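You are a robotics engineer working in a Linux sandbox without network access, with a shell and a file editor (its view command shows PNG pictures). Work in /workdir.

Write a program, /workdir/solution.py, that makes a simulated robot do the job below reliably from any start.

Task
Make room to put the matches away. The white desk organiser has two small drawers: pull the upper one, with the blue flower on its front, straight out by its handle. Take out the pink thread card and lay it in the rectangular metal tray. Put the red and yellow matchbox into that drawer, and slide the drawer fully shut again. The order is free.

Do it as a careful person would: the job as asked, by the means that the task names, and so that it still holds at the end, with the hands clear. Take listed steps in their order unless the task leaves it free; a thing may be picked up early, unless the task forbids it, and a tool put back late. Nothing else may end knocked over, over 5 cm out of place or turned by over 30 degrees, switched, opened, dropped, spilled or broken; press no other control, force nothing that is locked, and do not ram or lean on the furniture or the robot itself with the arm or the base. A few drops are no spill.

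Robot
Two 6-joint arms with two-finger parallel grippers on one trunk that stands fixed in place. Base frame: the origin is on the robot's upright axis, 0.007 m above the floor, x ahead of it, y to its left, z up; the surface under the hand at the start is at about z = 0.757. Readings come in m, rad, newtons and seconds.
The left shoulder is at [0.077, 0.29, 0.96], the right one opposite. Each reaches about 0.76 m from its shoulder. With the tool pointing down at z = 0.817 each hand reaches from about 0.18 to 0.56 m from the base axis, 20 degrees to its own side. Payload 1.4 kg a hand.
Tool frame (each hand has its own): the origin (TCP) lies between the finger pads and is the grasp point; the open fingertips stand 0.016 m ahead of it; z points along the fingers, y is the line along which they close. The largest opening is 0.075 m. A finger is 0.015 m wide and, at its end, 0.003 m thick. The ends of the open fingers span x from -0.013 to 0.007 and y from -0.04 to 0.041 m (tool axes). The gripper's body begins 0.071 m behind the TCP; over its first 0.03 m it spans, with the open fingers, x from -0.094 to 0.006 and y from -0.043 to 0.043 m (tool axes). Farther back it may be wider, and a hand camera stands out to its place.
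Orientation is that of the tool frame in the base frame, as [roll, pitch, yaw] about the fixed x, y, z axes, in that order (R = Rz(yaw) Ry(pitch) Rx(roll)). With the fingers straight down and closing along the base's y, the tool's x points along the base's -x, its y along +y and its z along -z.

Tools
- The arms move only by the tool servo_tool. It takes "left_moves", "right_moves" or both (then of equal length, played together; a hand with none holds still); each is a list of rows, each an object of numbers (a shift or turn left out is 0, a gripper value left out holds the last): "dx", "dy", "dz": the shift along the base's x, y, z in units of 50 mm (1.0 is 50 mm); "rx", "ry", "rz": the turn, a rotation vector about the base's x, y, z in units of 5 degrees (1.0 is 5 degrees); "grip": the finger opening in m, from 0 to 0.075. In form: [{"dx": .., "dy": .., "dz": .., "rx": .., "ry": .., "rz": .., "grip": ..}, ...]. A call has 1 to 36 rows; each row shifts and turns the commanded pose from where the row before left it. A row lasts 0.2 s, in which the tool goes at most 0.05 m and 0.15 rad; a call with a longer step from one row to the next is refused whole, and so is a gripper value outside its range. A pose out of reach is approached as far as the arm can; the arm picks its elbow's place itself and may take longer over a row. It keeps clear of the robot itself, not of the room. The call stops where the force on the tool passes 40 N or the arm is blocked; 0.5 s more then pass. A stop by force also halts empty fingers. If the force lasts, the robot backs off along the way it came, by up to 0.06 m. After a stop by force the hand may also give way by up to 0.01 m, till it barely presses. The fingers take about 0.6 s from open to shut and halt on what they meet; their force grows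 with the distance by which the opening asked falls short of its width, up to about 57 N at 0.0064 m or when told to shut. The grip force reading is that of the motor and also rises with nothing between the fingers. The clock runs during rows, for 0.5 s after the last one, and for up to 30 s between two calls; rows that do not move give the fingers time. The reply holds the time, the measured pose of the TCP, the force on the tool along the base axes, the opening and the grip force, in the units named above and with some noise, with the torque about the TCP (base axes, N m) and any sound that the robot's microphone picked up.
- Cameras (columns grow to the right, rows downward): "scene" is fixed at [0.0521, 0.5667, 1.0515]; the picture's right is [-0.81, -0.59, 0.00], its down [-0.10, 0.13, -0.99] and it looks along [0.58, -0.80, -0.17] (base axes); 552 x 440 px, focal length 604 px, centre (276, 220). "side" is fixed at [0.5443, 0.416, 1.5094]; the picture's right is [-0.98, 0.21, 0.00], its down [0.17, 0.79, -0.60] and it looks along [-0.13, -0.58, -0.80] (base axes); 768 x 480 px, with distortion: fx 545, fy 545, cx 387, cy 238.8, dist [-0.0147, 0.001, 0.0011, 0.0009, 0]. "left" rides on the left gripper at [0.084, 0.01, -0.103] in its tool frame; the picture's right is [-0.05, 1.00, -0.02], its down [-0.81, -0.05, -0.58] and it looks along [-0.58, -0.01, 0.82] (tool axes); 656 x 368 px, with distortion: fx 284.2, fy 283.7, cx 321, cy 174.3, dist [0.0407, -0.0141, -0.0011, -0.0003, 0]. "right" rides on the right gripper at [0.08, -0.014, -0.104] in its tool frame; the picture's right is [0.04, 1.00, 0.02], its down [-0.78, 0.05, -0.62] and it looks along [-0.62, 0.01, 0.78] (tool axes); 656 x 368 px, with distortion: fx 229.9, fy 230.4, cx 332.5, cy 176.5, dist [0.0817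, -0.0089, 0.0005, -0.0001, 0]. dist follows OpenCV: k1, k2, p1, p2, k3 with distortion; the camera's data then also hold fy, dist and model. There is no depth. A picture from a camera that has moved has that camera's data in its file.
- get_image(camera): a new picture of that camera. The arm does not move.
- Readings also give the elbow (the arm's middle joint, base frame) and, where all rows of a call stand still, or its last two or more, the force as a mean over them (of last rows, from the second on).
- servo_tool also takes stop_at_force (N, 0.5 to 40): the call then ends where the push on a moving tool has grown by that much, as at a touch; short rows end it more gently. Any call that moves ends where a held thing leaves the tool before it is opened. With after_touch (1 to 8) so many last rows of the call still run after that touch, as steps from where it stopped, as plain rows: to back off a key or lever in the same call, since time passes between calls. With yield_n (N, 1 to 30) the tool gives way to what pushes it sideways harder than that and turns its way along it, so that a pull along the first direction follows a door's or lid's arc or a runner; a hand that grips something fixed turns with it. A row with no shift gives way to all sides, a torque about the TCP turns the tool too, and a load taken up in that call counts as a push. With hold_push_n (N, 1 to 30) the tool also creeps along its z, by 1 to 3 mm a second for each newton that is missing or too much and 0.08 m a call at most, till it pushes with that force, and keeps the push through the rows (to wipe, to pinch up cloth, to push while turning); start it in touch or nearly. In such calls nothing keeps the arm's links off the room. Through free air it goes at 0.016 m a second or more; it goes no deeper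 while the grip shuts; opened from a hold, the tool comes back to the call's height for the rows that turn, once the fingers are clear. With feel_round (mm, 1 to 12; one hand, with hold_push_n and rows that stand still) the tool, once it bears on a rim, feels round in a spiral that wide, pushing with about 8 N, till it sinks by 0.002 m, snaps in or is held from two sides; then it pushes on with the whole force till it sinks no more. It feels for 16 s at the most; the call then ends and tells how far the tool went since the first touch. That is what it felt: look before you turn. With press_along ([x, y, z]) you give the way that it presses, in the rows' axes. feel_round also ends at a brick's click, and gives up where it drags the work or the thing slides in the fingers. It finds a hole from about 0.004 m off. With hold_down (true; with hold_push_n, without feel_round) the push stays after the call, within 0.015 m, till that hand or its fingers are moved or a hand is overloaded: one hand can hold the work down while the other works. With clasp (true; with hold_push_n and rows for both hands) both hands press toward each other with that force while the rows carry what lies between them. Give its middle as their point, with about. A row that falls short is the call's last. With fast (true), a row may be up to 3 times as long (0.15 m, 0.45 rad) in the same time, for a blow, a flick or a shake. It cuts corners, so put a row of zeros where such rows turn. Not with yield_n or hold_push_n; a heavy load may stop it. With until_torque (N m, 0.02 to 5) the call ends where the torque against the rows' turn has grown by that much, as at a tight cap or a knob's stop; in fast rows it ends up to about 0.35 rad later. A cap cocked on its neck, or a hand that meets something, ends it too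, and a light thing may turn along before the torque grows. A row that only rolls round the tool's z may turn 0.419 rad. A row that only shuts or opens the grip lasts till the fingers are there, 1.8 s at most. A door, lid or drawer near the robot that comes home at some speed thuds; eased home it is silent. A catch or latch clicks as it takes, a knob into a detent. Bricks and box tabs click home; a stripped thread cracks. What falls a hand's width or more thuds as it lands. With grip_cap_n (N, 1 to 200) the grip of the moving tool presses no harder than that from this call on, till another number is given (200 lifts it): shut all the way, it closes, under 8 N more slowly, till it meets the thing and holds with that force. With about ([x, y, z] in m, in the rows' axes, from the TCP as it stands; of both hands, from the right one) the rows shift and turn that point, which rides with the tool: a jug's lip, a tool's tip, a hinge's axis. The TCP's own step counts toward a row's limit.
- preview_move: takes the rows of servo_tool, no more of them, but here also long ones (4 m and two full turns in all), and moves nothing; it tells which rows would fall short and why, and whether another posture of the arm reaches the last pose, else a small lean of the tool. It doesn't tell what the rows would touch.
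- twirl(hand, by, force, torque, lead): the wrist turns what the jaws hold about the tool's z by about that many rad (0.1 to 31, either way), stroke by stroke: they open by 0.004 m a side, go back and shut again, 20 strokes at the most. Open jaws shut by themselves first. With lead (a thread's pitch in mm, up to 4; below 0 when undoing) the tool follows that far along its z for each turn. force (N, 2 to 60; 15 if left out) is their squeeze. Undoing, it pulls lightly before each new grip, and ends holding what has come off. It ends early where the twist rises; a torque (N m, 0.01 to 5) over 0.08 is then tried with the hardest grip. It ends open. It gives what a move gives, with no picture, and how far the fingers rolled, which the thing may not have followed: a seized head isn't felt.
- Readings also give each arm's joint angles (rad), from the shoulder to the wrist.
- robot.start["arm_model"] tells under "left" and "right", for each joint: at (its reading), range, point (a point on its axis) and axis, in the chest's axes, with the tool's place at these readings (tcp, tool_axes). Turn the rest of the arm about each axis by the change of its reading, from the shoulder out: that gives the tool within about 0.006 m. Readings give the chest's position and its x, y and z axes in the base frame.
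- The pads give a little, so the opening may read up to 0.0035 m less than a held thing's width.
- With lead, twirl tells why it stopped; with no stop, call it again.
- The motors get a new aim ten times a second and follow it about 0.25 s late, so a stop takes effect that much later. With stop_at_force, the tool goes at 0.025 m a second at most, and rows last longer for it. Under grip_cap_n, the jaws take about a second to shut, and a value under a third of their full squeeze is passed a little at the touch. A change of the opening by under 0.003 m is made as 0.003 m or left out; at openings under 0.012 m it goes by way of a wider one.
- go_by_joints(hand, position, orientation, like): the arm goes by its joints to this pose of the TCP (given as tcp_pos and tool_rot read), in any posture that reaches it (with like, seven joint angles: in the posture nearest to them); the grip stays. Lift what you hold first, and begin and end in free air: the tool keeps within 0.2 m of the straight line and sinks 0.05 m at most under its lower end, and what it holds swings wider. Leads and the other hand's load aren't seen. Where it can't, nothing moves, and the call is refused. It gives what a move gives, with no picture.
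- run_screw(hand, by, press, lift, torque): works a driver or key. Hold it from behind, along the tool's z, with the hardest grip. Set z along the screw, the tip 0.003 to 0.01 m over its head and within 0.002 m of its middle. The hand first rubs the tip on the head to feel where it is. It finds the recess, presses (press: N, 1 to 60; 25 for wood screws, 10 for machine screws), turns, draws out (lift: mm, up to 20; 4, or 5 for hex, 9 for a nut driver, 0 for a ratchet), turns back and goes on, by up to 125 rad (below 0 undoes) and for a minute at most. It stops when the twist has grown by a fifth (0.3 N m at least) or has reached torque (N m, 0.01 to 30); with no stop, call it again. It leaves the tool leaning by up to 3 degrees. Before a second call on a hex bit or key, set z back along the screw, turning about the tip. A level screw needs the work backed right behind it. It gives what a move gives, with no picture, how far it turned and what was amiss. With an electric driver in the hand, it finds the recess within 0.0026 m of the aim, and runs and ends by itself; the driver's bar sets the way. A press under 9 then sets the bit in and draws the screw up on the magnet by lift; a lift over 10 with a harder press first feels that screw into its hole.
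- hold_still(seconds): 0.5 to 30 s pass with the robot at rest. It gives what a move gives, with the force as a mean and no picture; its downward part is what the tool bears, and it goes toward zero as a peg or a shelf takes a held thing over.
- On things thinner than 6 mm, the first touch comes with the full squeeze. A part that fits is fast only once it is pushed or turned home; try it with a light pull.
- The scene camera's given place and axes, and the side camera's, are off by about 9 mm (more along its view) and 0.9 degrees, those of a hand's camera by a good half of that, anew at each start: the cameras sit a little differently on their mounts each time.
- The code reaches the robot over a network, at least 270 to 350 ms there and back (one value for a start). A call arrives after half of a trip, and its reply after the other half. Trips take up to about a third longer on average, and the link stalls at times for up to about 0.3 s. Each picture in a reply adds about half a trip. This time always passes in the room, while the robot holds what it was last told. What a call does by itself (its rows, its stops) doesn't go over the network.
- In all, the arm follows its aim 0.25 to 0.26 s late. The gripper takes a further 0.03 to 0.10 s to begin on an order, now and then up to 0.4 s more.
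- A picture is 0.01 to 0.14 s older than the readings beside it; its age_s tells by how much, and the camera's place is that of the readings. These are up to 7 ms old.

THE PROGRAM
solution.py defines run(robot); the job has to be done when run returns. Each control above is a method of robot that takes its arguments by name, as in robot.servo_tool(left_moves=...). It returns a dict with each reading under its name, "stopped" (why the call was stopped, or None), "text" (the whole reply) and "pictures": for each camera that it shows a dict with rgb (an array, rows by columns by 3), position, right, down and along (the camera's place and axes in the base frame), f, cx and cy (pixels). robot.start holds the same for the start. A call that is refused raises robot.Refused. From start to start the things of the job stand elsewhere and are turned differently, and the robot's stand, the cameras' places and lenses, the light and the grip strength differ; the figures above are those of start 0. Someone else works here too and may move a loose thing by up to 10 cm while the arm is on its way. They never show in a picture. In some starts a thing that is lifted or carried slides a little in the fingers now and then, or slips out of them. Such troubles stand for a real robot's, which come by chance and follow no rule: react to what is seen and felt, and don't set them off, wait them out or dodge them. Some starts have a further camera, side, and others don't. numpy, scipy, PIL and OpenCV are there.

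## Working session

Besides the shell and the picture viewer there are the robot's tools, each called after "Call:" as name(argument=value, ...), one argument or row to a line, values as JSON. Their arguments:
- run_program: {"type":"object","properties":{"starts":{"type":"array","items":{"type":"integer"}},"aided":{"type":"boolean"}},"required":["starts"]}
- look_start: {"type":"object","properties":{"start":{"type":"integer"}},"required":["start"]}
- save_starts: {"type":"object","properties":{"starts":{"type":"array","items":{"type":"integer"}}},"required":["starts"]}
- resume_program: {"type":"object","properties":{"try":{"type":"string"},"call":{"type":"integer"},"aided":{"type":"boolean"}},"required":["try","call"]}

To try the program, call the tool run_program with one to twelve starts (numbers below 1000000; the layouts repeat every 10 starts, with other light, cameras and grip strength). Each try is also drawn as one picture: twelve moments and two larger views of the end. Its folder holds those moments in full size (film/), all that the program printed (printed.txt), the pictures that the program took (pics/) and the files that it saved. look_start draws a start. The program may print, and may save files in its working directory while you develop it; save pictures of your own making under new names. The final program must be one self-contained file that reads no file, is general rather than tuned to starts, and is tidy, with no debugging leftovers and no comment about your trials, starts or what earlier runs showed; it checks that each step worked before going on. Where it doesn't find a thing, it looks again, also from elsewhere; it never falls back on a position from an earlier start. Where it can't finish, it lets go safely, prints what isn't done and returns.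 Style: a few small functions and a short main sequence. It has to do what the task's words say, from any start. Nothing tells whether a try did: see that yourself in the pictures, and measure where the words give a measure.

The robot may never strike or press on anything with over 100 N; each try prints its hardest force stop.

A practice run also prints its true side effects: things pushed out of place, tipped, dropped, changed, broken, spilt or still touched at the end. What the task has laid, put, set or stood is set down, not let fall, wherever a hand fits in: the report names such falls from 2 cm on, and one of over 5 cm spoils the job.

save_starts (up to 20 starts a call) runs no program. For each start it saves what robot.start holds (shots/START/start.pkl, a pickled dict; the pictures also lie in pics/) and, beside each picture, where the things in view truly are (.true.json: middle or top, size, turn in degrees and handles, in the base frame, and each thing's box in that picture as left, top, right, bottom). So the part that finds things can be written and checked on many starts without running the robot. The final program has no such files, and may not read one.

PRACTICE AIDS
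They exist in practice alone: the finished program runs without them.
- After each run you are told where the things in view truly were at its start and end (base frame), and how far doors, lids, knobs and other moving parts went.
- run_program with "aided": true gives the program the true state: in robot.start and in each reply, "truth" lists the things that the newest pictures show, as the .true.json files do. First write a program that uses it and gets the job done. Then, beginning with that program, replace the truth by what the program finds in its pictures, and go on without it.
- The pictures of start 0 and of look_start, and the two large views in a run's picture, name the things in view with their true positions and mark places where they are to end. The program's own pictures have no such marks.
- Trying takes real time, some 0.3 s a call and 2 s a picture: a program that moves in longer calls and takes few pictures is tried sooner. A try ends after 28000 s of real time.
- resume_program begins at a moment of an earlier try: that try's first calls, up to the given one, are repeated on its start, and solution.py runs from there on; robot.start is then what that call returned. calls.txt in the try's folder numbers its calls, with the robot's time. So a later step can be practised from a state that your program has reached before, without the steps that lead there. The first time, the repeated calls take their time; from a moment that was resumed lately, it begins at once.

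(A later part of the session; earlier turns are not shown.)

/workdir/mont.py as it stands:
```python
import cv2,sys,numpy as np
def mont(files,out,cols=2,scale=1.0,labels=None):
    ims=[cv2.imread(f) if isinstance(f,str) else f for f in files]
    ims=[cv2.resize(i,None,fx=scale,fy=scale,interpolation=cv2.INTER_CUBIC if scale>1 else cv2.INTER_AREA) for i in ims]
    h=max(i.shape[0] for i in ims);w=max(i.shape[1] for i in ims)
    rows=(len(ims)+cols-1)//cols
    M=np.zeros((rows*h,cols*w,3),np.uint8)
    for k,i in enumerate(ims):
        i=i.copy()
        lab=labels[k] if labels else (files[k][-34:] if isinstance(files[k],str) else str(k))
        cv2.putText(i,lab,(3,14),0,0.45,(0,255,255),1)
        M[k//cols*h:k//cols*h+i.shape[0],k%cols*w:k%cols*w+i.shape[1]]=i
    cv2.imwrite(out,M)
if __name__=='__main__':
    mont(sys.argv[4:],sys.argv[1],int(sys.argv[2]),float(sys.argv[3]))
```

Call:
run_program(
  starts=[0],
  aided=true,
)

```text
start 0: the program ran to its end; ended at 36 s after 36 calls; force stops 0; side effects: none; picture: runs/002_start0/film.png
truly, at the start (base frame, m): upper organiser drawer middle [0.665, 0.098, 0.816], slid to 0.0 (shut 0.0, open 0.085); pink thread card middle [0.657, 0.092, 0.815], turned -84.0 degrees; candle tray top [0.416, -0.21, 0.761], turned 1.0 degrees; matchbox middle [0.499, 0.013, 0.767], turned -62.0 degrees; cooling tray middle [0.416, -0.21, 0.765], turned 1.0 degrees; foil mould middle [0.414, 0.243, 0.76], turned -75.0 degrees; foil mould middle [0.359, 0.288, 0.76], turned 34.0 degrees; foil mould middle [0.453, 0.311, 0.76], turned -111.0 degrees; foil mould middle [0.507, 0.28, 0.76], turned 157.0 degrees; pink lip balm pot middle [0.627, -0.106, 0.78], turned -96.0 degrees; small ink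 pad middle [0.63, -0.076, 0.77], turned -96.0 degrees; tabbed wick middle [0.56, 0.258, 0.758], turned 148.0 degrees; paper clip box middle [0.634, -0.037, 0.771], turned -96.0 degrees; flower snow globe middle [0.655, 0.095, 0.907], turned -96.0 degrees; foil mould middle [0.515, 0.334, 0.76], turned 13.0 degrees; tabbed wick middle [0.573, 0.255, 0.76], turned -14.0 degrees
truly, at the end (base frame, m): upper organiser drawer middle [0.665, 0.098, 0.816], slid to 0.0 (shut 0.0, open 0.085); pink thread card middle [0.657, 0.092, 0.815], turned -84.0 degrees; candle tray top [0.416, -0.21, 0.761], turned 1.0 degrees; matchbox middle [0.499, 0.013, 0.767], turned -62.0 degrees; flower snow globe middle [0.655, 0.095, 0.907], turned -96.0 degrees; eraser middle [0.659, 0.112, 0.771], turned -104.0 degrees; lower organiser drawer middle [0.665, 0.098, 0.773], slid to 0.0 (shut 0.0, open 0.085); desk organiser middle [0.666, 0.014, 0.816], turned -96.0 degrees; paper clip box middle [0.634, -0.037, 0.771], turned -96.0 degrees; tabbed wick middle [0.573, 0.255, 0.76], turned -14.0 degrees; putty tube middle [0.692, 0.21, 0.913], turned -6.0 degrees; tabbed wick middle [0.56, 0.258, 0.758], turned 148.0 degrees; epoxy sachet middle [0.681, 0.233, 0.907], turned -7.0 degrees; clear card case middle [0.684, -0.041, 0.812], turned -96.0 degrees; grey dome cap middle [0.663, 0.251, 0.775], turned -96.0 degrees; blue gel pen middle [0.757, 0.056, 0.829], turned -96.0 degrees
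truly, parts that move: upper organiser drawer slides from 0 (shut) to 85 (open) mm: 0 at the start, 0 to 0 on the way, 0 at the end; lower organiser drawer slides from 0 (shut) to 85 (open) mm: 0 at the start, 0 to 0 on the way, 0 at the end
5, 0.0, 3.142]
left_wrist_force: [0.5, -0.4, 0.1]
left_wrist_torque: [0.01, -0.01, 0.01]
left_grip_width: 0.075
left_grip_force: 0.0
left_joint angles: [0.508, 0.215, 0.0, 1.578, 1.346, 1.564, 0.508]
left_elbow: [0.127, 0.263, 1.2179]
right_tcp_pos: [0.252, -0.3518, 0.9989]
right_tool_rot: [-3.14, -0.005, -3.142]
right_wrist_force: [1.1, 0.1, 0.0]
right_wrist_torque: [-0.04, -0.01, -0.07]
right_grip_width: 0.075
right_grip_force: 0.1
right_joint angles: [-0.215, -0.11, 0.0, 1.855, 1.401, 1.574, -0.213]
right_elbow: [0.0509, -0.2982, 1.2222]
right joints allow a turn about the tool's z of: [2.443, -1.92]
chest position: [-0.0001, -0.0, 0.9599]
chest axes: [[1.0, 0.0, 0.0], [0.0, 1.0, 0.0], [0.0, 0.0, 1.0]]
move t 4.4 cmd [0.409 0.104 0.939] err mm [-0.8 -2.6  2.3] deg [-0.61 -0.52  0.09] F [-8.8, 4.8, -2.5] g 0.075 0.1 None []
still t 5.8 cmd [0.409 0.104 0.939] err mm [-0.6 -2.8  2.4] deg [-0.61 -0.63  0.09] F [-7.8, 2.2, -2.2] g 0.075 0.0 None []
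move t 8.8 cmd [0.459 0.104 0.869] err mm [-0.7 -0.9 -4. ] deg [-0.19  0.69 -0.09] F [7.7, -4.0, -1.5] g 0.075 0.0 None []
still t 10.3 cmd [0.459 0.104 0.869] err mm [-0.8 -0.8 -4.4] deg [-0.19  0.81 -0.09] F [5.4, -2.7, 0.4] g 0.075 0.1 None []
move t 13.2 cmd [0.509 0.104 0.869] err mm [-2.3 -1.3 -4.7] deg [-0.03  0.91 -0.11] F [4.6, -2.5, -0.6] g 0.075 0.1 None []
still t 14.7 cmd [0.509 0.104 0.869] err mm [-2.4 -1.5 -4.7] deg [-0.03  0.91 -0.11] F [2.0, -2.0, -1.3] g 0.075 0.1 None []
move t 17.7 cmd [0.569 0.104 0.849] err mm [-0.7 -1.7  4.1] deg [-0.17 -0.58  0.09] F [-11.0, 3.6, 1.0] g 0.075 0.0 None []
still t 19.1 cmd [0.569 0.104 0.849] err mm [-0.4 -1.5  4.4] deg [-0.17 -0.58  0.2 ] F [-5.3, 1.8, -0.2] g 0.075 0.0 None []
move t 23.0 cmd [0.509 0.104 0.889] err mm [ 0.4 -0.6 -5.1] deg [ 0.14  0.76 -0.04] F [4.9, -2.4, 0.0] g 0.075 0.1 None []
still t 24.5 cmd [0.509 0.104 0.889] err mm [ 0.3 -0.5 -5.3] deg [ 0.14  0.76 -0.04] F [4.2, -2.3, -2.0] g 0.075 0.0 None []
move t 28.3 cmd [0.509 0.104 0.869] err mm [ 1.9 -0.5  4.9] deg [-0.46 -0.4   0.13] F [-0.2, -1.1, 3.1] g 0.075 0.0 None []
still t 29.7 cmd [0.509 0.104 0.869] err mm [ 2.  -0.4  5. ] deg [-0.46 -0.4   0.13] F [-0.7, 0.2, 3.0] g 0.075 0.1 None []
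move t 32.6 cmd [0.569 0.104 0.849] err mm [-1.2  0.2  3. ] deg [0.03 0.31 0.11] F [-5.5, 2.0, 4.6] g 0.075 0.1 None []
still t 34.1 cmd [0.569 0.104 0.849] err mm [-1.2  0.1  3.3] deg [0.03 0.31 0.11] F [-3.8, 0.9, 2.5] g 0.075 0.1 None []
taken ['stopped', 'text', 'taken', 'truth', 'pictures']
```

```bash
cd /workdir; ls runs runs/002_start0 runs/002_start0/*/; head -c 6000 runs/002_start0/printed.txt | tail -c 2500; python3 mont.py v/a.png 2 1.5 runs/002_start0/pics/*left.png
```

```text
runs:
002_start0

runs/002_start0:
calls.txt
film
film.png
log.pkl
pics
printed.txt
solution.py

runs/002_start0/film/:
00_0s.png
01_6s.png
02_7s.png
03_7s.png
04_11s.png
05_16s.png
06_20s.png
07_25s.png
08_31s.png
09_31s.png
10_35s.png
11_36s.png

runs/002_start0/pics/:
000_left.json
000_left.png
000_right.json
000_right.png
000_scene.json
000_scene.png
000_side.json
000_side.png
005_left.json
005_left.png
006_scene.json
006_scene.png
007_side.json
007_side.png
010_left.json
010_left.png
011_scene.json
011_scene.png
012_side.json
012_side.png
015_left.json
015_left.png
016_scene.json
016_scene.png
017_side.json
017_side.png
020_left.json
020_left.png
021_scene.json
021_scene.png
022_side.json
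022_side.png
025_left.json
025_left.png
026_scene.json
026_scene.png
027_side.json
027_side.png
030_left.json
030_left.png
031_scene.json
031_scene.png
032_side.json
032_side.png
035_left.json
035_left.png
036_scene.json
036_scene.png
037_side.json
037_side.png
5, 0.0, 3.142]
left_wrist_force: [0.5, -0.4, 0.1]
left_wrist_torque: [0.01, -0.01, 0.01]
left_grip_width: 0.075
left_grip_force: 0.0
left_joint angles: [0.508, 0.215, 0.0, 1.578, 1.346, 1.564, 0.508]
left_elbow: [0.127, 0.263, 1.2179]
right_tcp_pos: [0.252, -0.3518, 0.9989]
right_tool_rot: [-3.14, -0.005, -3.142]
right_wrist_force: [1.1, 0.1, 0.0]
right_wrist_torque: [-0.04, -0.01, -0.07]
right_grip_width: 0.075
right_grip_force: 0.1
right_joint angles: [-0.215, -0.11, 0.0, 1.855, 1.401, 1.574, -0.213]
right_elbow: [0.0509, -0.2982, 1.2222]
right joints allow a turn about the tool's z of: [2.443, -1.92]
chest position: [-0.0001, -0.0, 0.9599]
chest axes: [[1.0, 0.0, 0.0], [0.0, 1.0, 0.0], [0.0, 0.0, 1.0]]
move t 4.4 cmd [0.409 0.104 0.939] err mm [-0.8 -2.6  2.3] deg [-0.61 -0.52  0.09] F [-8.8, 4.8, -2.5] g 0.075 0.1 None []
still t 5.8 cmd [0.409 0.104 0.939] err mm [-0.6 -2.8  2.4] deg [-0.61 -0.63  0.09] F [-7.8, 2.2, -2.2] g 0.075 0.0 None []
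move t 8.8 cmd [0.459 0.104 0.869] err mm [-0.7 -0.9 -4. ] deg [-0.19  0.69 -0.09] F [7.7, -4.0, -1.5] g 0.075 0.0 None []
still t 10.3 cmd [0.459 0.104 0.869] err mm [-0.8 -0.8 -4.4] deg [-0.19  0.81 -0.09] F [5.4, -2.7, 0.4] g 0.075 0.1 None []
move t 13.2 cmd [0.509 0.104 0.869] err mm [-2.3 -1.3 -4.7] deg [-0.03  0.91 -0.11] F [4.6, -2.5, -0.6] g 0.075 0.1 None []
still t 14.7 cmd [0.509 0.104 0.869] err mm [-2.4 -1.5 -4.7] deg [-0.03  0.91 -0.11] F [2.0, -2.0, -1.3] g 0.075 0.1 None []
move t 17.7 cmd [0.569 0.104 0.849] err mm [-0.7 -1.7  4.1] deg [-0.17 -0.58  0.09] F [-11.0, 3.6, 1.0] g 0.075 0.0 None []
still t 19.1 cmd [0.569 0.104 0.849] err mm [-0.4 -1.5  4.4] deg [-0.17 -0.58  0.2 ] F [-5.3, 1.8, -0.2] g 0.075 0.0 None []
move t 23.0 cmd [0.509 0.104 0.889] err mm [ 0.4 -0.6 -5.1] deg [ 0.14  0.76 -0.04] F [4.9, -2.4, 0.0] g 0.075 0.1 None []
still t 24.5 cmd [0.509 0.104 0.889] err mm [ 0.3 -0.5 -5.3] deg [ 0.14  0.76 -0.04] F [4.2, -2.3, -2.0] g 0.075 0.0 None []
move t 28.3 cmd [0.509 0.104 0.869] err mm [ 1.9 -0.5  4.9] deg [-0.46 -0.4   0.13] F [-0.2, -1.1, 3.1] g 0.075 0.0 None []
still t 29.7 cmd [0.509 0.104 0.869] err mm [ 2.  -0.4  5. ] deg [-0.46 -0.4   0.13] F [-0.7, 0.2, 3.0] g 0.075 0.1 None []
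move t 32.6 cmd [0.569 0.104 0.849] err mm [-1.2  0.2  3. ] deg [0.03 0.31 0.11] F [-5.5, 2.0, 4.6] g 0.075 0.1 None []
still t 34.1 cmd [0.569 0.104 0.849] err mm [-1.2  0.1  3.3] deg [0.03 0.31 0.11] F [-3.8, 0.9, 2.5] g 0.075 0.1 None []
taken ['stopped', 'text', 'taken', 'truth', 'pictures']
```

View /workdir/v/a.png

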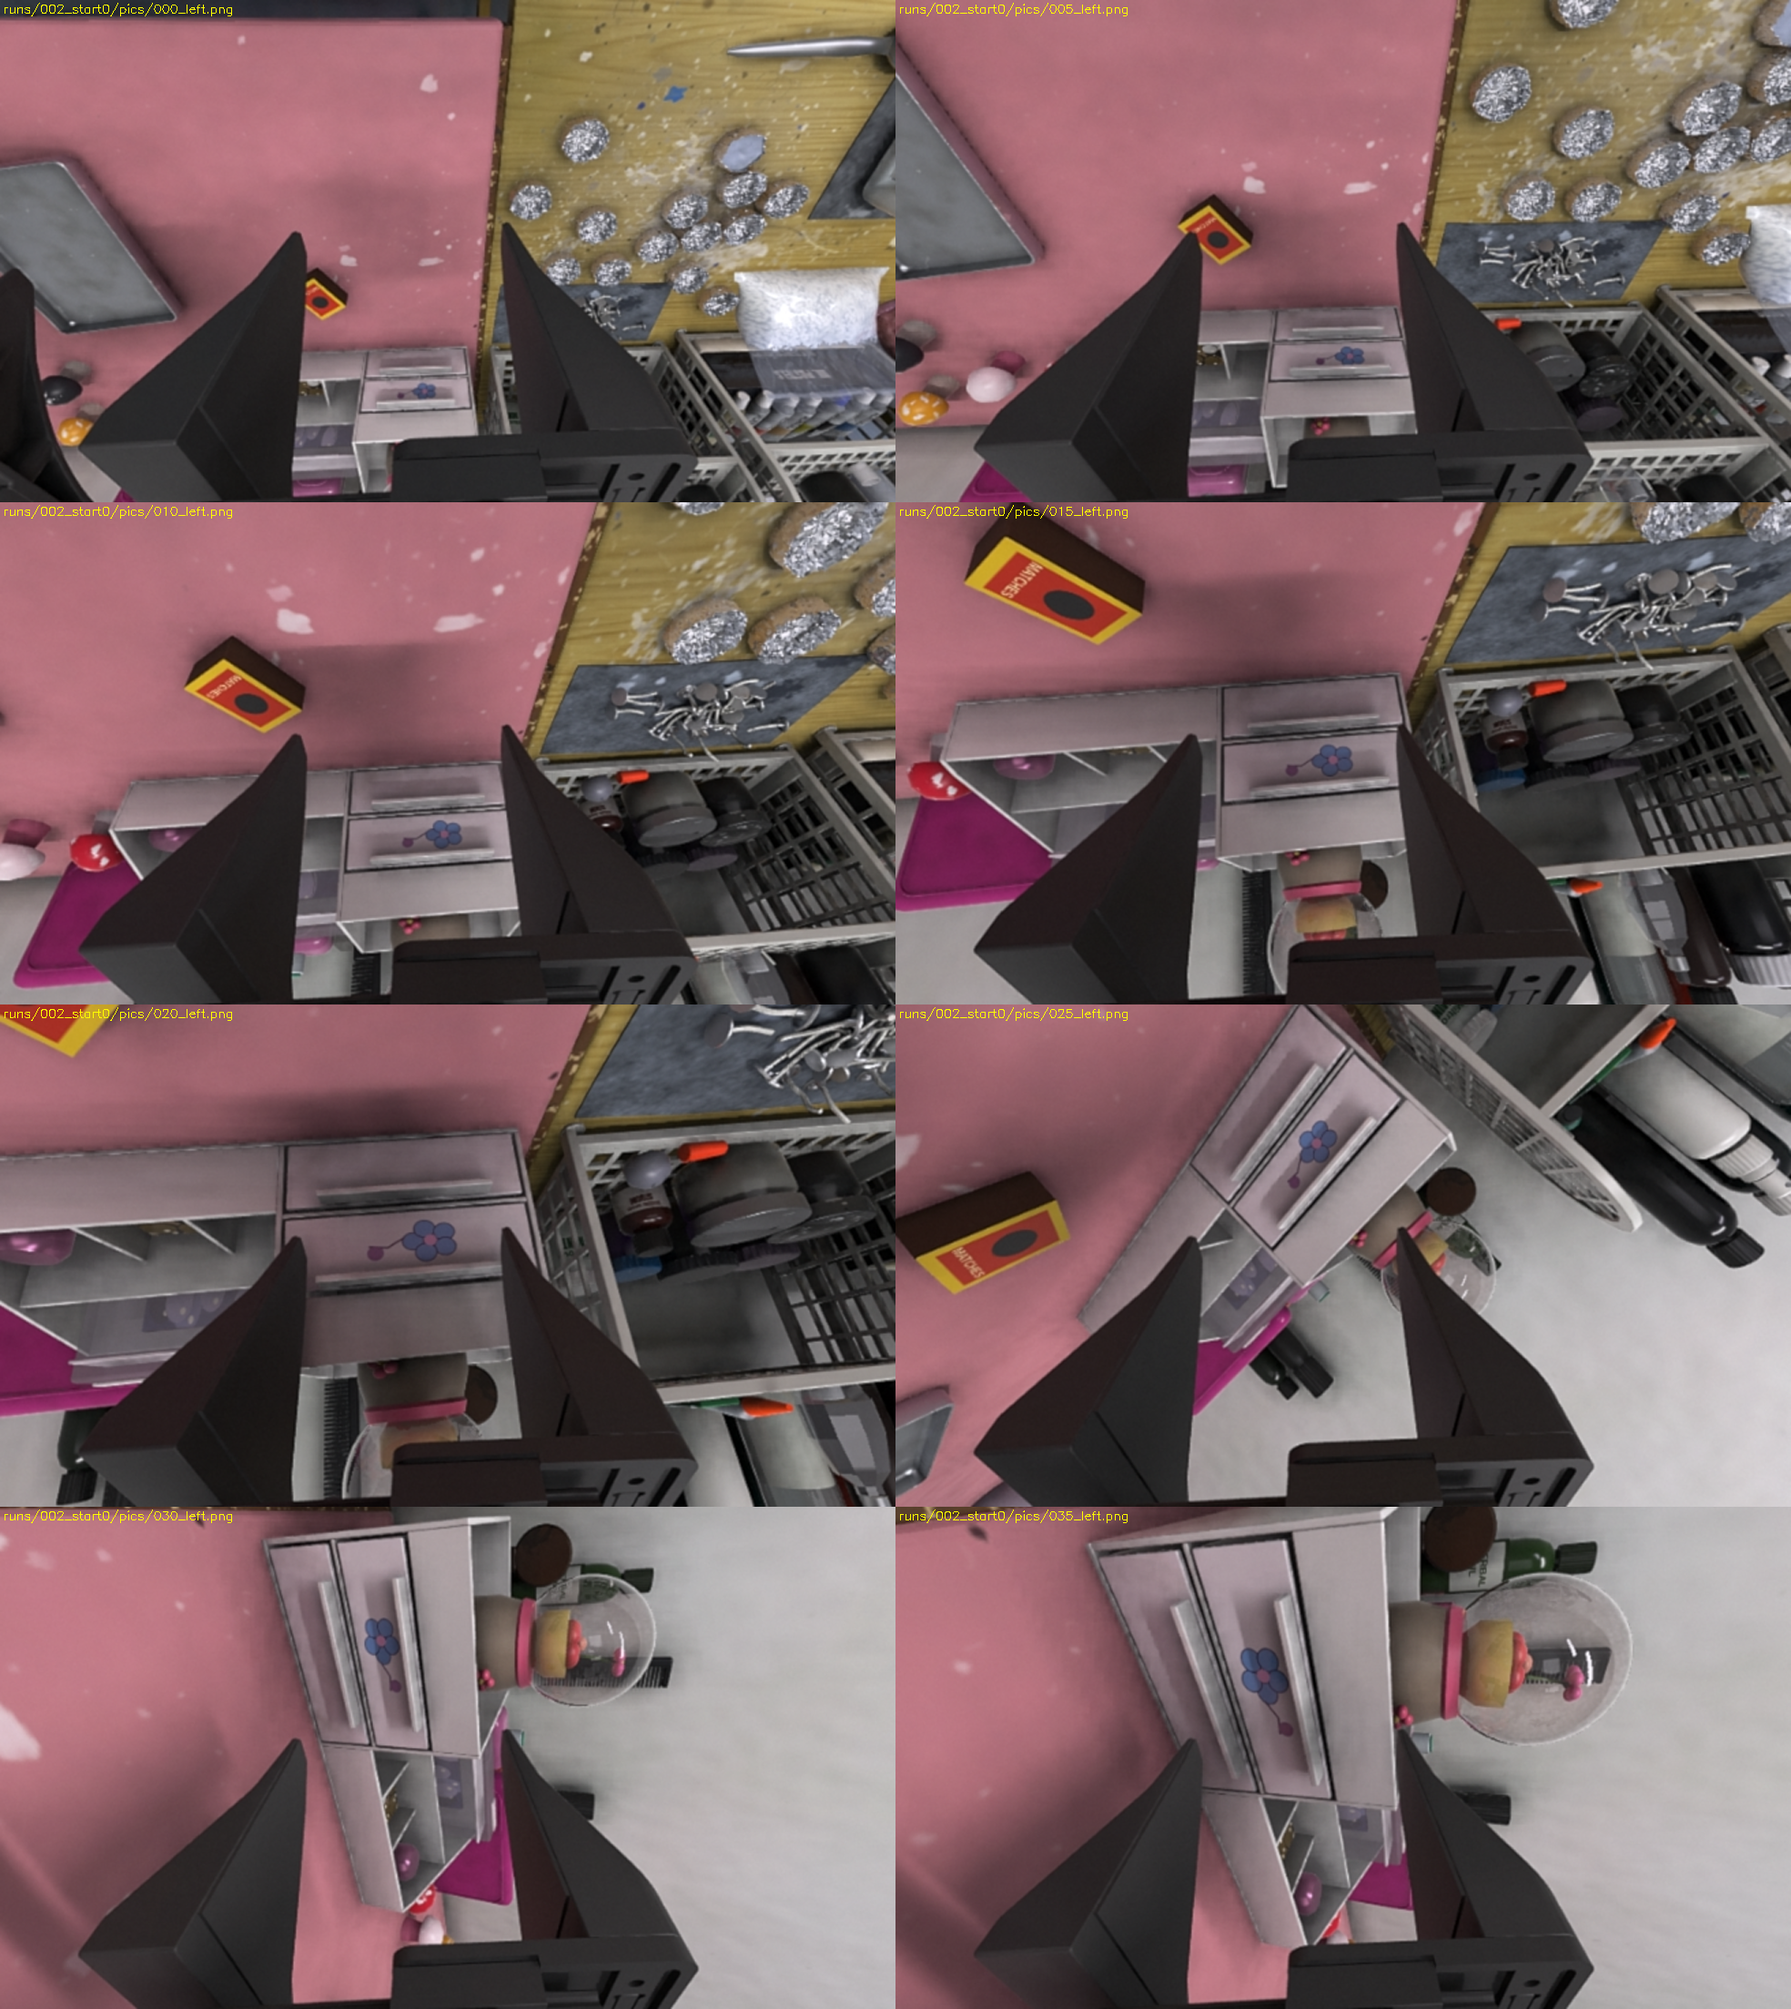

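```bash
cd /workdir; python3 -c "
import cv2,pickle
from mont import mont
d='runs/002_start0/pics/'
a=cv2.imread(d+'035_left.png')[0:240,130:390]
b=cv2.imread(d+'020_left.png')[60:300,170:430]
mont([a,b],'v/a.png',2,3.8)
mont([d+x+'.png' for x in ['021_scene','022_side','031_scene','032_side','036_scene','037_side']],'v/b.png',2,1.2)
L=pickle.load(open('runs/002_start0/log.pkl','rb'))
T={}
for tag,r in L:
    for t in r.get('truth',[]): T[t['name']+('c' if 'centre' in t else 't')]=t
for t in T.values(): print(t)
print(L[-1][1]['taken'])
"
```

```text
{'name': 'upper organiser drawer', 'centre': [0.665, 0.098, 0.816], 'handles': [[0.609, 0.104, 0.839]], 'moves': 'slides', 'axis': [-0.99, 0.11, 0.0], 'now': 0.0, 'shut_open': [0.0, 0.085]}
{'name': 'pink thread card', 'centre': [0.657, 0.092, 0.815], 'size': [0.045, 0.03, 0.012], 'yaw': -84.0, 'tilt': 0, 'foot_top_z': [0.809, 0.821]}
{'name': 'candle tray', 'top': [0.416, -0.21, 0.761], 'size': [0.184, 0.124], 'yaw': 1.0}
{'name': 'matchbox', 'centre': [0.499, 0.013, 0.767], 'size': [0.035, 0.05, 0.02], 'yaw': -62.0, 'tilt': 0, 'foot_top_z': [0.757, 0.777]}
{'name': 'cooling tray', 'centre': [0.416, -0.21, 0.765], 'size': [0.19, 0.13, 0.016], 'yaw': 1.0, 'tilt': 0, 'foot_top_z': [0.757, 0.773]}
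{'name': 'foil mould', 'centre': [0.507, 0.28, 0.76], 'size': [0.039, 0.039, 0.014], 'yaw': 157.0, 'tilt': 0, 'foot_top_z': [0.753, 0.767]}
{'name': 'pink lip balm pot', 'centre': [0.627, -0.106, 0.78], 'size': [0.033, 0.033, 0.039], 'yaw': -96.0, 'tilt': 0, 'foot_top_z': [0.76, 0.799]}
{'name': 'small ink pad', 'centre': [0.63, -0.076, 0.77], 'size': [0.022, 0.042, 0.02], 'yaw': -96.0, 'tilt': 0, 'foot_top_z': [0.76, 0.78]}
{'name': 'tabbed wick', 'centre': [0.56, 0.258, 0.758], 'size': [0.015, 0.013, 0.029], 'yaw': 148.0, 'tilt': 103, 'foot_top_z': [0.747, 0.77]}
{'name': 'paper clip box', 'centre': [0.634, -0.037, 0.771], 'size': [0.042, 0.044, 0.022], 'yaw': -96.0, 'tilt': 0, 'foot_top_z': [0.76, 0.782]}
{'name': 'flower snow globe', 'centre': [0.655, 0.095, 0.907], 'size': [0.074, 0.074, 0.12], 'yaw': -96.0, 'tilt': 0, 'foot_top_z': [0.847, 0.967]}
{'name': 'sponge', 'centre': [0.285, -0.427, 0.773], 'corners': [[0.325, -0.463, 0.76], [0.304, -0.376, 0.76], [0.246, -0.39, 0.774], [0.267, -0.477, 0.786]], 'top_z': 0.789}
{'name': 'plastic wax scraper', 'centre': [0.361, -0.516, 0.764], 'size': [0.122, 0.05, 0.014], 'yaw': 74.0, 'tilt': 0, 'foot_top_z': [0.757, 0.771]}
{'name': 'wax pellet tub', 'centre': [0.488, -0.509, 0.795], 'size': [0.112, 0.109, 0.075], 'yaw': -96.0, 'tilt': 0, 'foot_top_z': [0.757, 0.833]}
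{'name': 'putty tube', 'centre': [0.692, 0.21, 0.913], 'size': [0.074, 0.021, 0.015], 'yaw': -6.0, 'tilt': 10, 'foot_top_z': [0.903, 0.922]}
{'name': 'epoxy sachet', 'centre': [0.681, 0.233, 0.907], 'size': [0.075, 0.019, 0.004], 'yaw': -7.0, 'tilt': 0, 'foot_top_z': [0.905, 0.909]}
{'name': 'super glue tube', 'centre': [0.669, 0.254, 0.911], 'size': [0.072, 0.017, 0.012], 'yaw': -8.0, 'tilt': 8, 'foot_top_z': [0.904, 0.919]}
{'name': 'eraser', 'centre': [0.659, 0.112, 0.771], 'size': [0.04, 0.02, 0.011], 'yaw': -104.0, 'tilt': 0, 'foot_top_z': [0.766, 0.777]}
{'name': 'lower organiser drawer', 'centre': [0.665, 0.098, 0.773], 'handles': [[0.609, 0.104, 0.796]], 'moves': 'slides', 'axis': [-0.99, 0.11, 0.0], 'now': 0.0, 'shut_open': [0.0, 0.085]}
{'name': 'desk organiser', 'centre': [0.666, 0.014, 0.816], 'size': [0.297, 0.12, 0.118], 'yaw': -96.0, 'tilt': 0, 'foot_top_z': [0.757, 0.875]}
{'name': 'clear card case', 'centre': [0.684, -0.041, 0.812], 'size': [0.13, 0.028, 0.104], 'yaw': -96.0, 'tilt': 0, 'foot_top_z': [0.76, 0.864]}
{'name': 'grey dome cap', 'centre': [0.663, 0.251, 0.775], 'size': [0.026, 0.025, 0.016], 'yaw': -96.0, 'tilt': 0, 'foot_top_z': [0.767, 0.783]}
{'name': 'brown hand mirror', 'centre': [0.763, 0.123, 0.839], 'size': [0.044, 0.008, 0.156], 'yaw': -96.0, 'tilt': 0, 'foot_top_z': [0.761, 0.918]}
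{'name': 'blue gel pen', 'centre': [0.757, 0.056, 0.829], 'size': [0.012, 0.012, 0.135], 'yaw': -96.0, 'tilt': 0, 'foot_top_z': [0.761, 0.896]}
```

View /workdir/v/a.png

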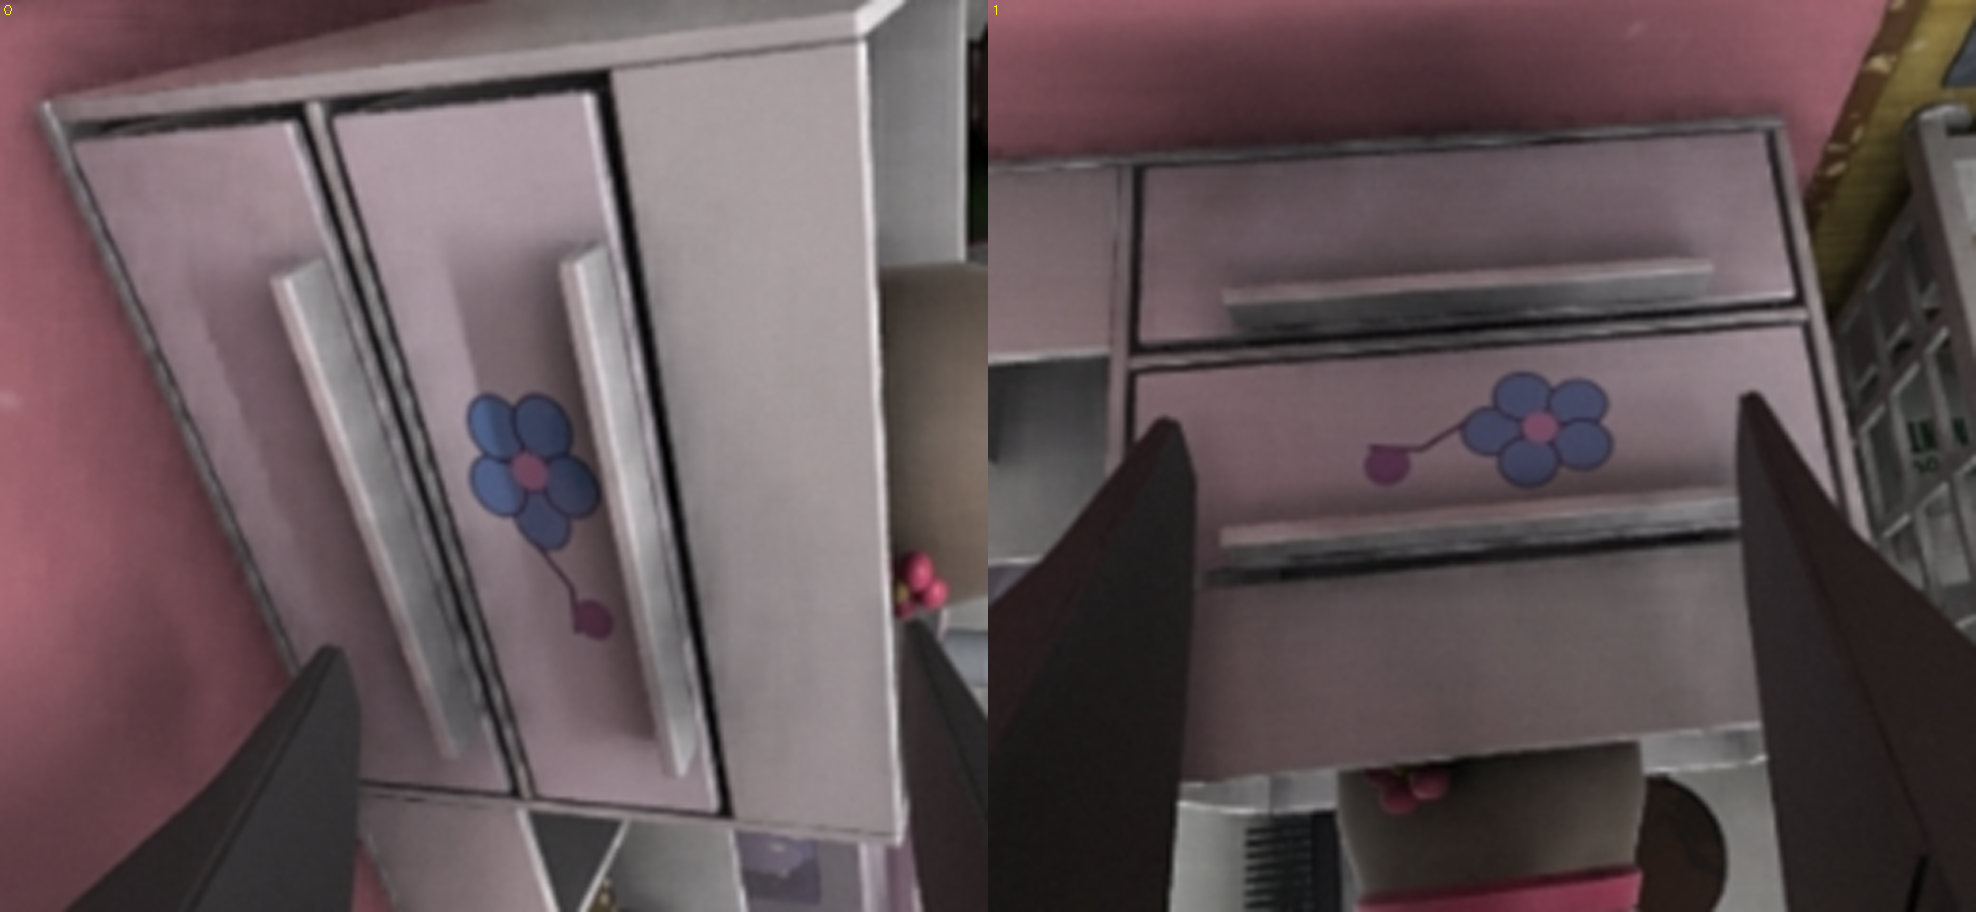

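View /workdir/v/b.png

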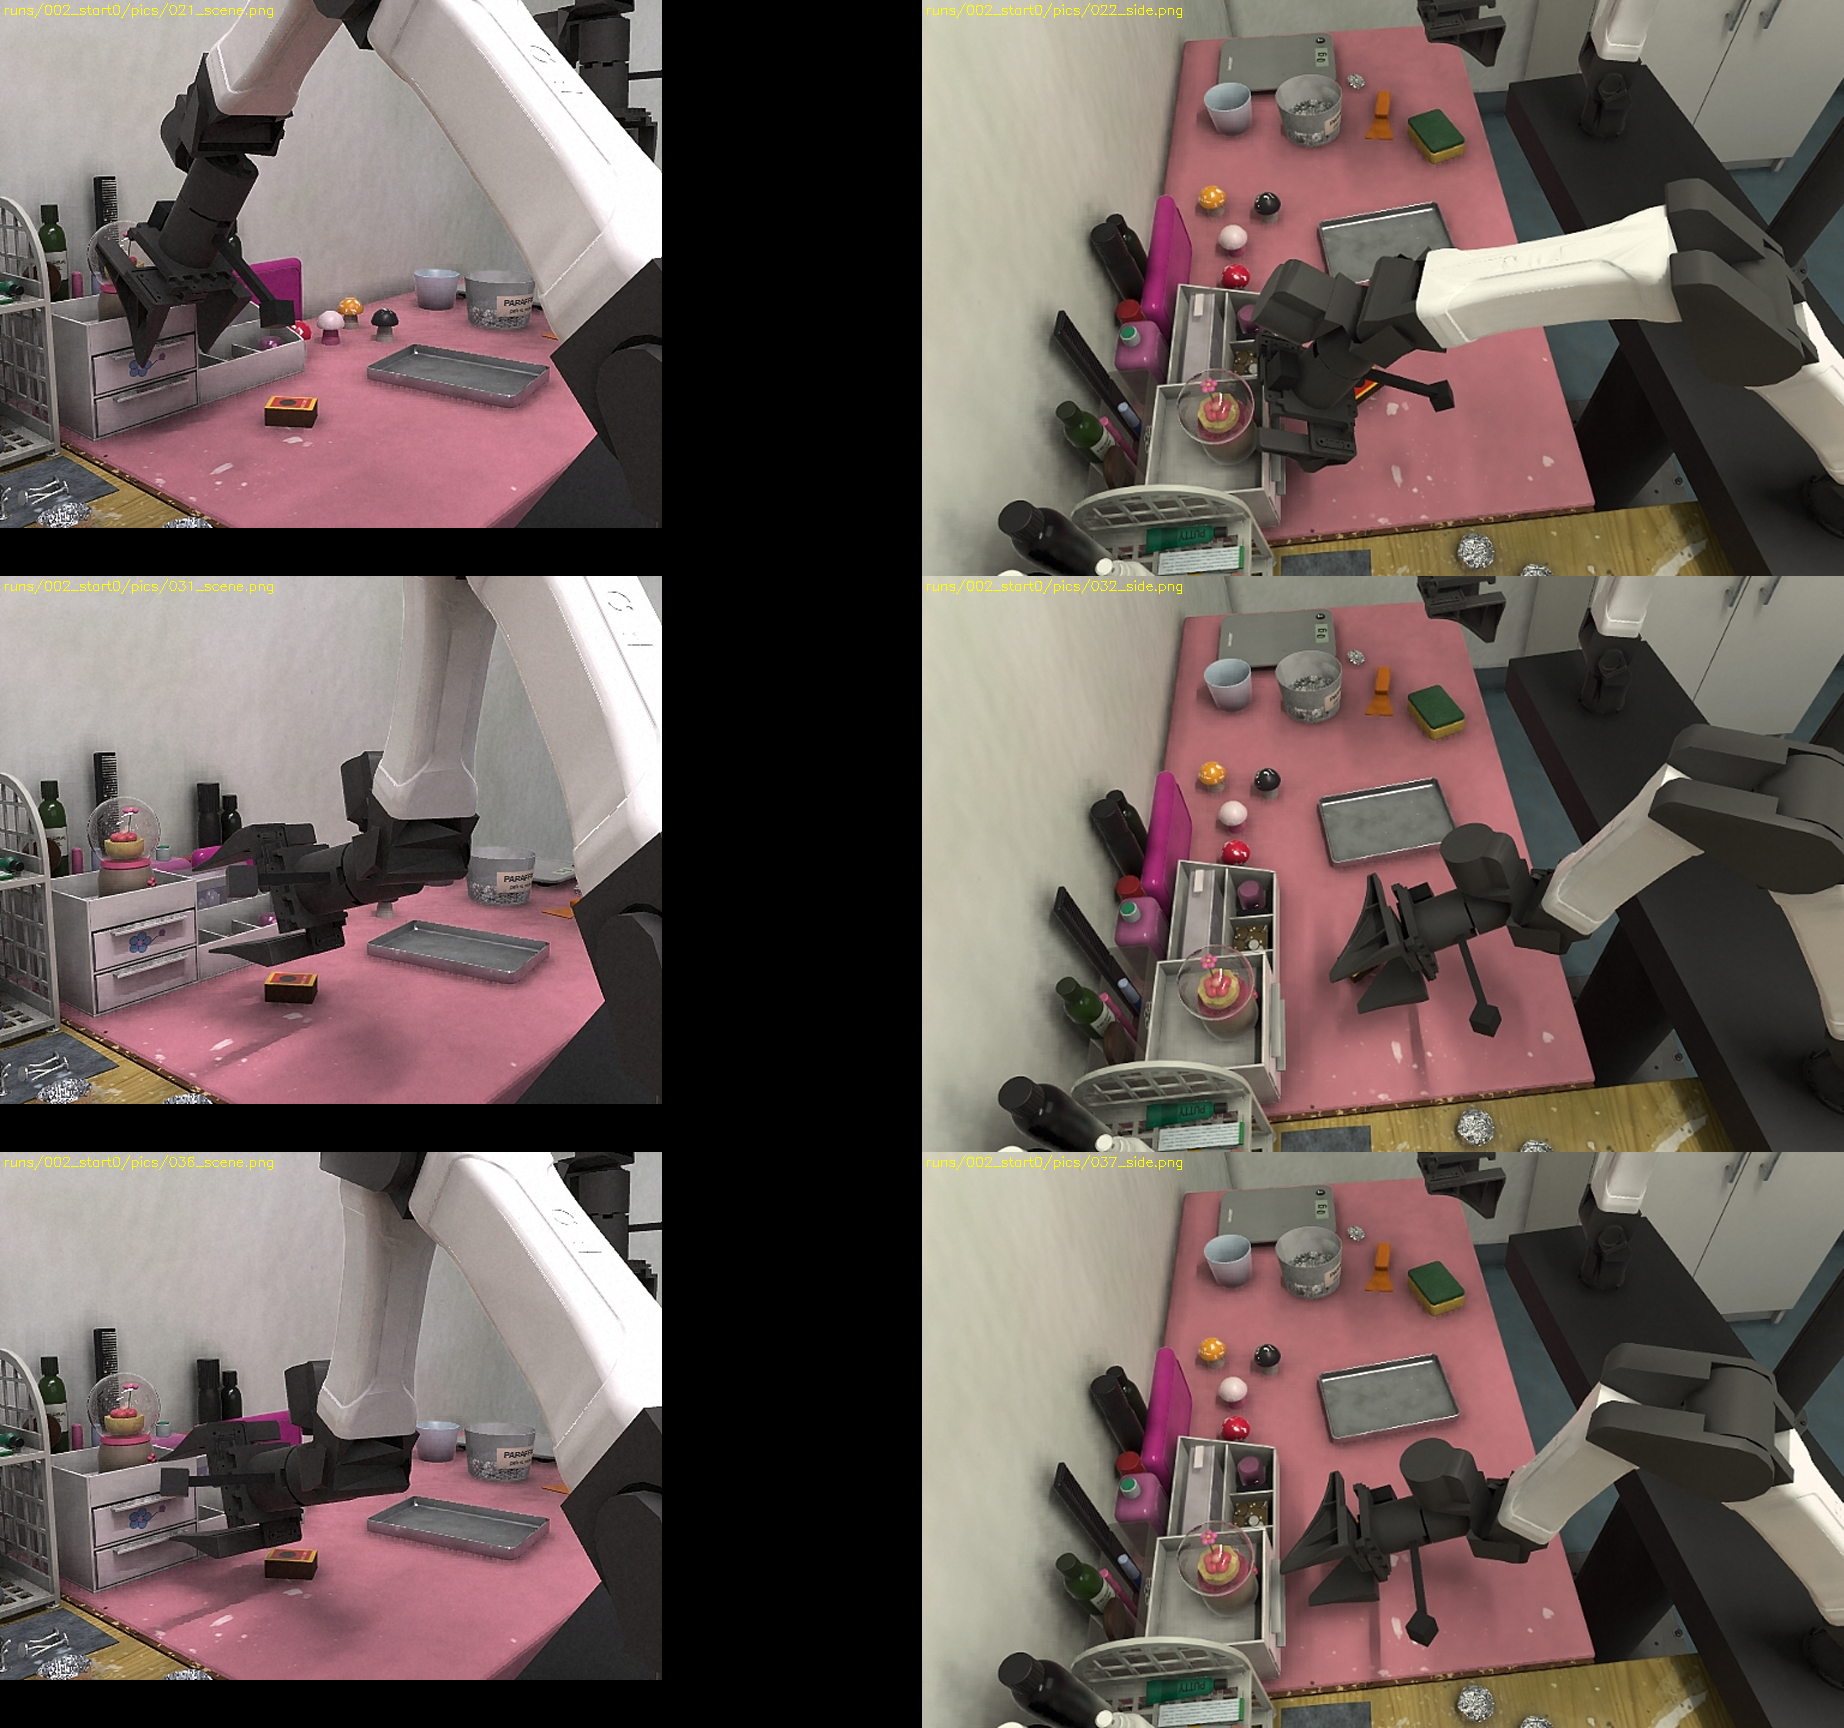

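```bash
cd /workdir; cat > vis.py <<'E'
import numpy as np, cv2, pickle
from scipy.spatial.transform import Rotation as Rot
from scipy.optimize import least_squares
from mont import mont
np.set_printoptions(precision=4,suppress=True,linewidth=200)
def K(p): return np.array([[p['f'],0,p['cx']],[0,p.get('fy',p['f']),p['cy']],[0,0,1.]])
def D(p): return np.array(p.get('dist',np.zeros(5)),float)
def T(R,t):
    M=np.eye(4); M[:3,:3]=R; M[:3,3]=t; return M
def camT(p): return T(Rot.from_matrix(np.array([p['right'],p['down'],p['along']]).T).as_matrix(),p['position'])
def proj(p,M,P):
    "M: object->camera"
    P=np.asarray(P,float); Q=P@M[:3,:3].T+M[:3,3]
    x,y=Q[...,0]/Q[...,2],Q[...,1]/Q[...,2]; k1,k2,p1,p2,k3=D(p); r=x*x+y*y; g=1+r*(k1+r*(k2+r*k3))
    return np.stack([p['f']*(x*g+2*p1*x*y+p2*(r+2*x*x))+p['cx'],p.get('fy',p['f'])*(y*g+p1*(r+2*y*y)+2*p2*x*y)+p['cy']],-1)
inv=np.linalg.inv
def bgr(p): return np.ascontiguousarray(p['rgb'][...,::-1])
def zoom(p,x0,y0,x1,y1,s,grid=10):
    im=cv2.resize(bgr(p)[y0:y1,x0:x1],None,fx=s,fy=s,interpolation=cv2.INTER_CUBIC)
    return im
E
python3 -c "
from vis import *
L=pickle.load(open('runs/002_start0/log.pkl','rb'))
P=[r['pictures']['left'] for t,r in L if 'left' in r.get('pictures',{})]
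cv2.imwrite('v/a.png',zoom(P[6],160,0,400,320,5))
cv2.imwrite('v/b.png',zoom(P[3],20,100,400,290,5))
"
```

```text
(no output)
```

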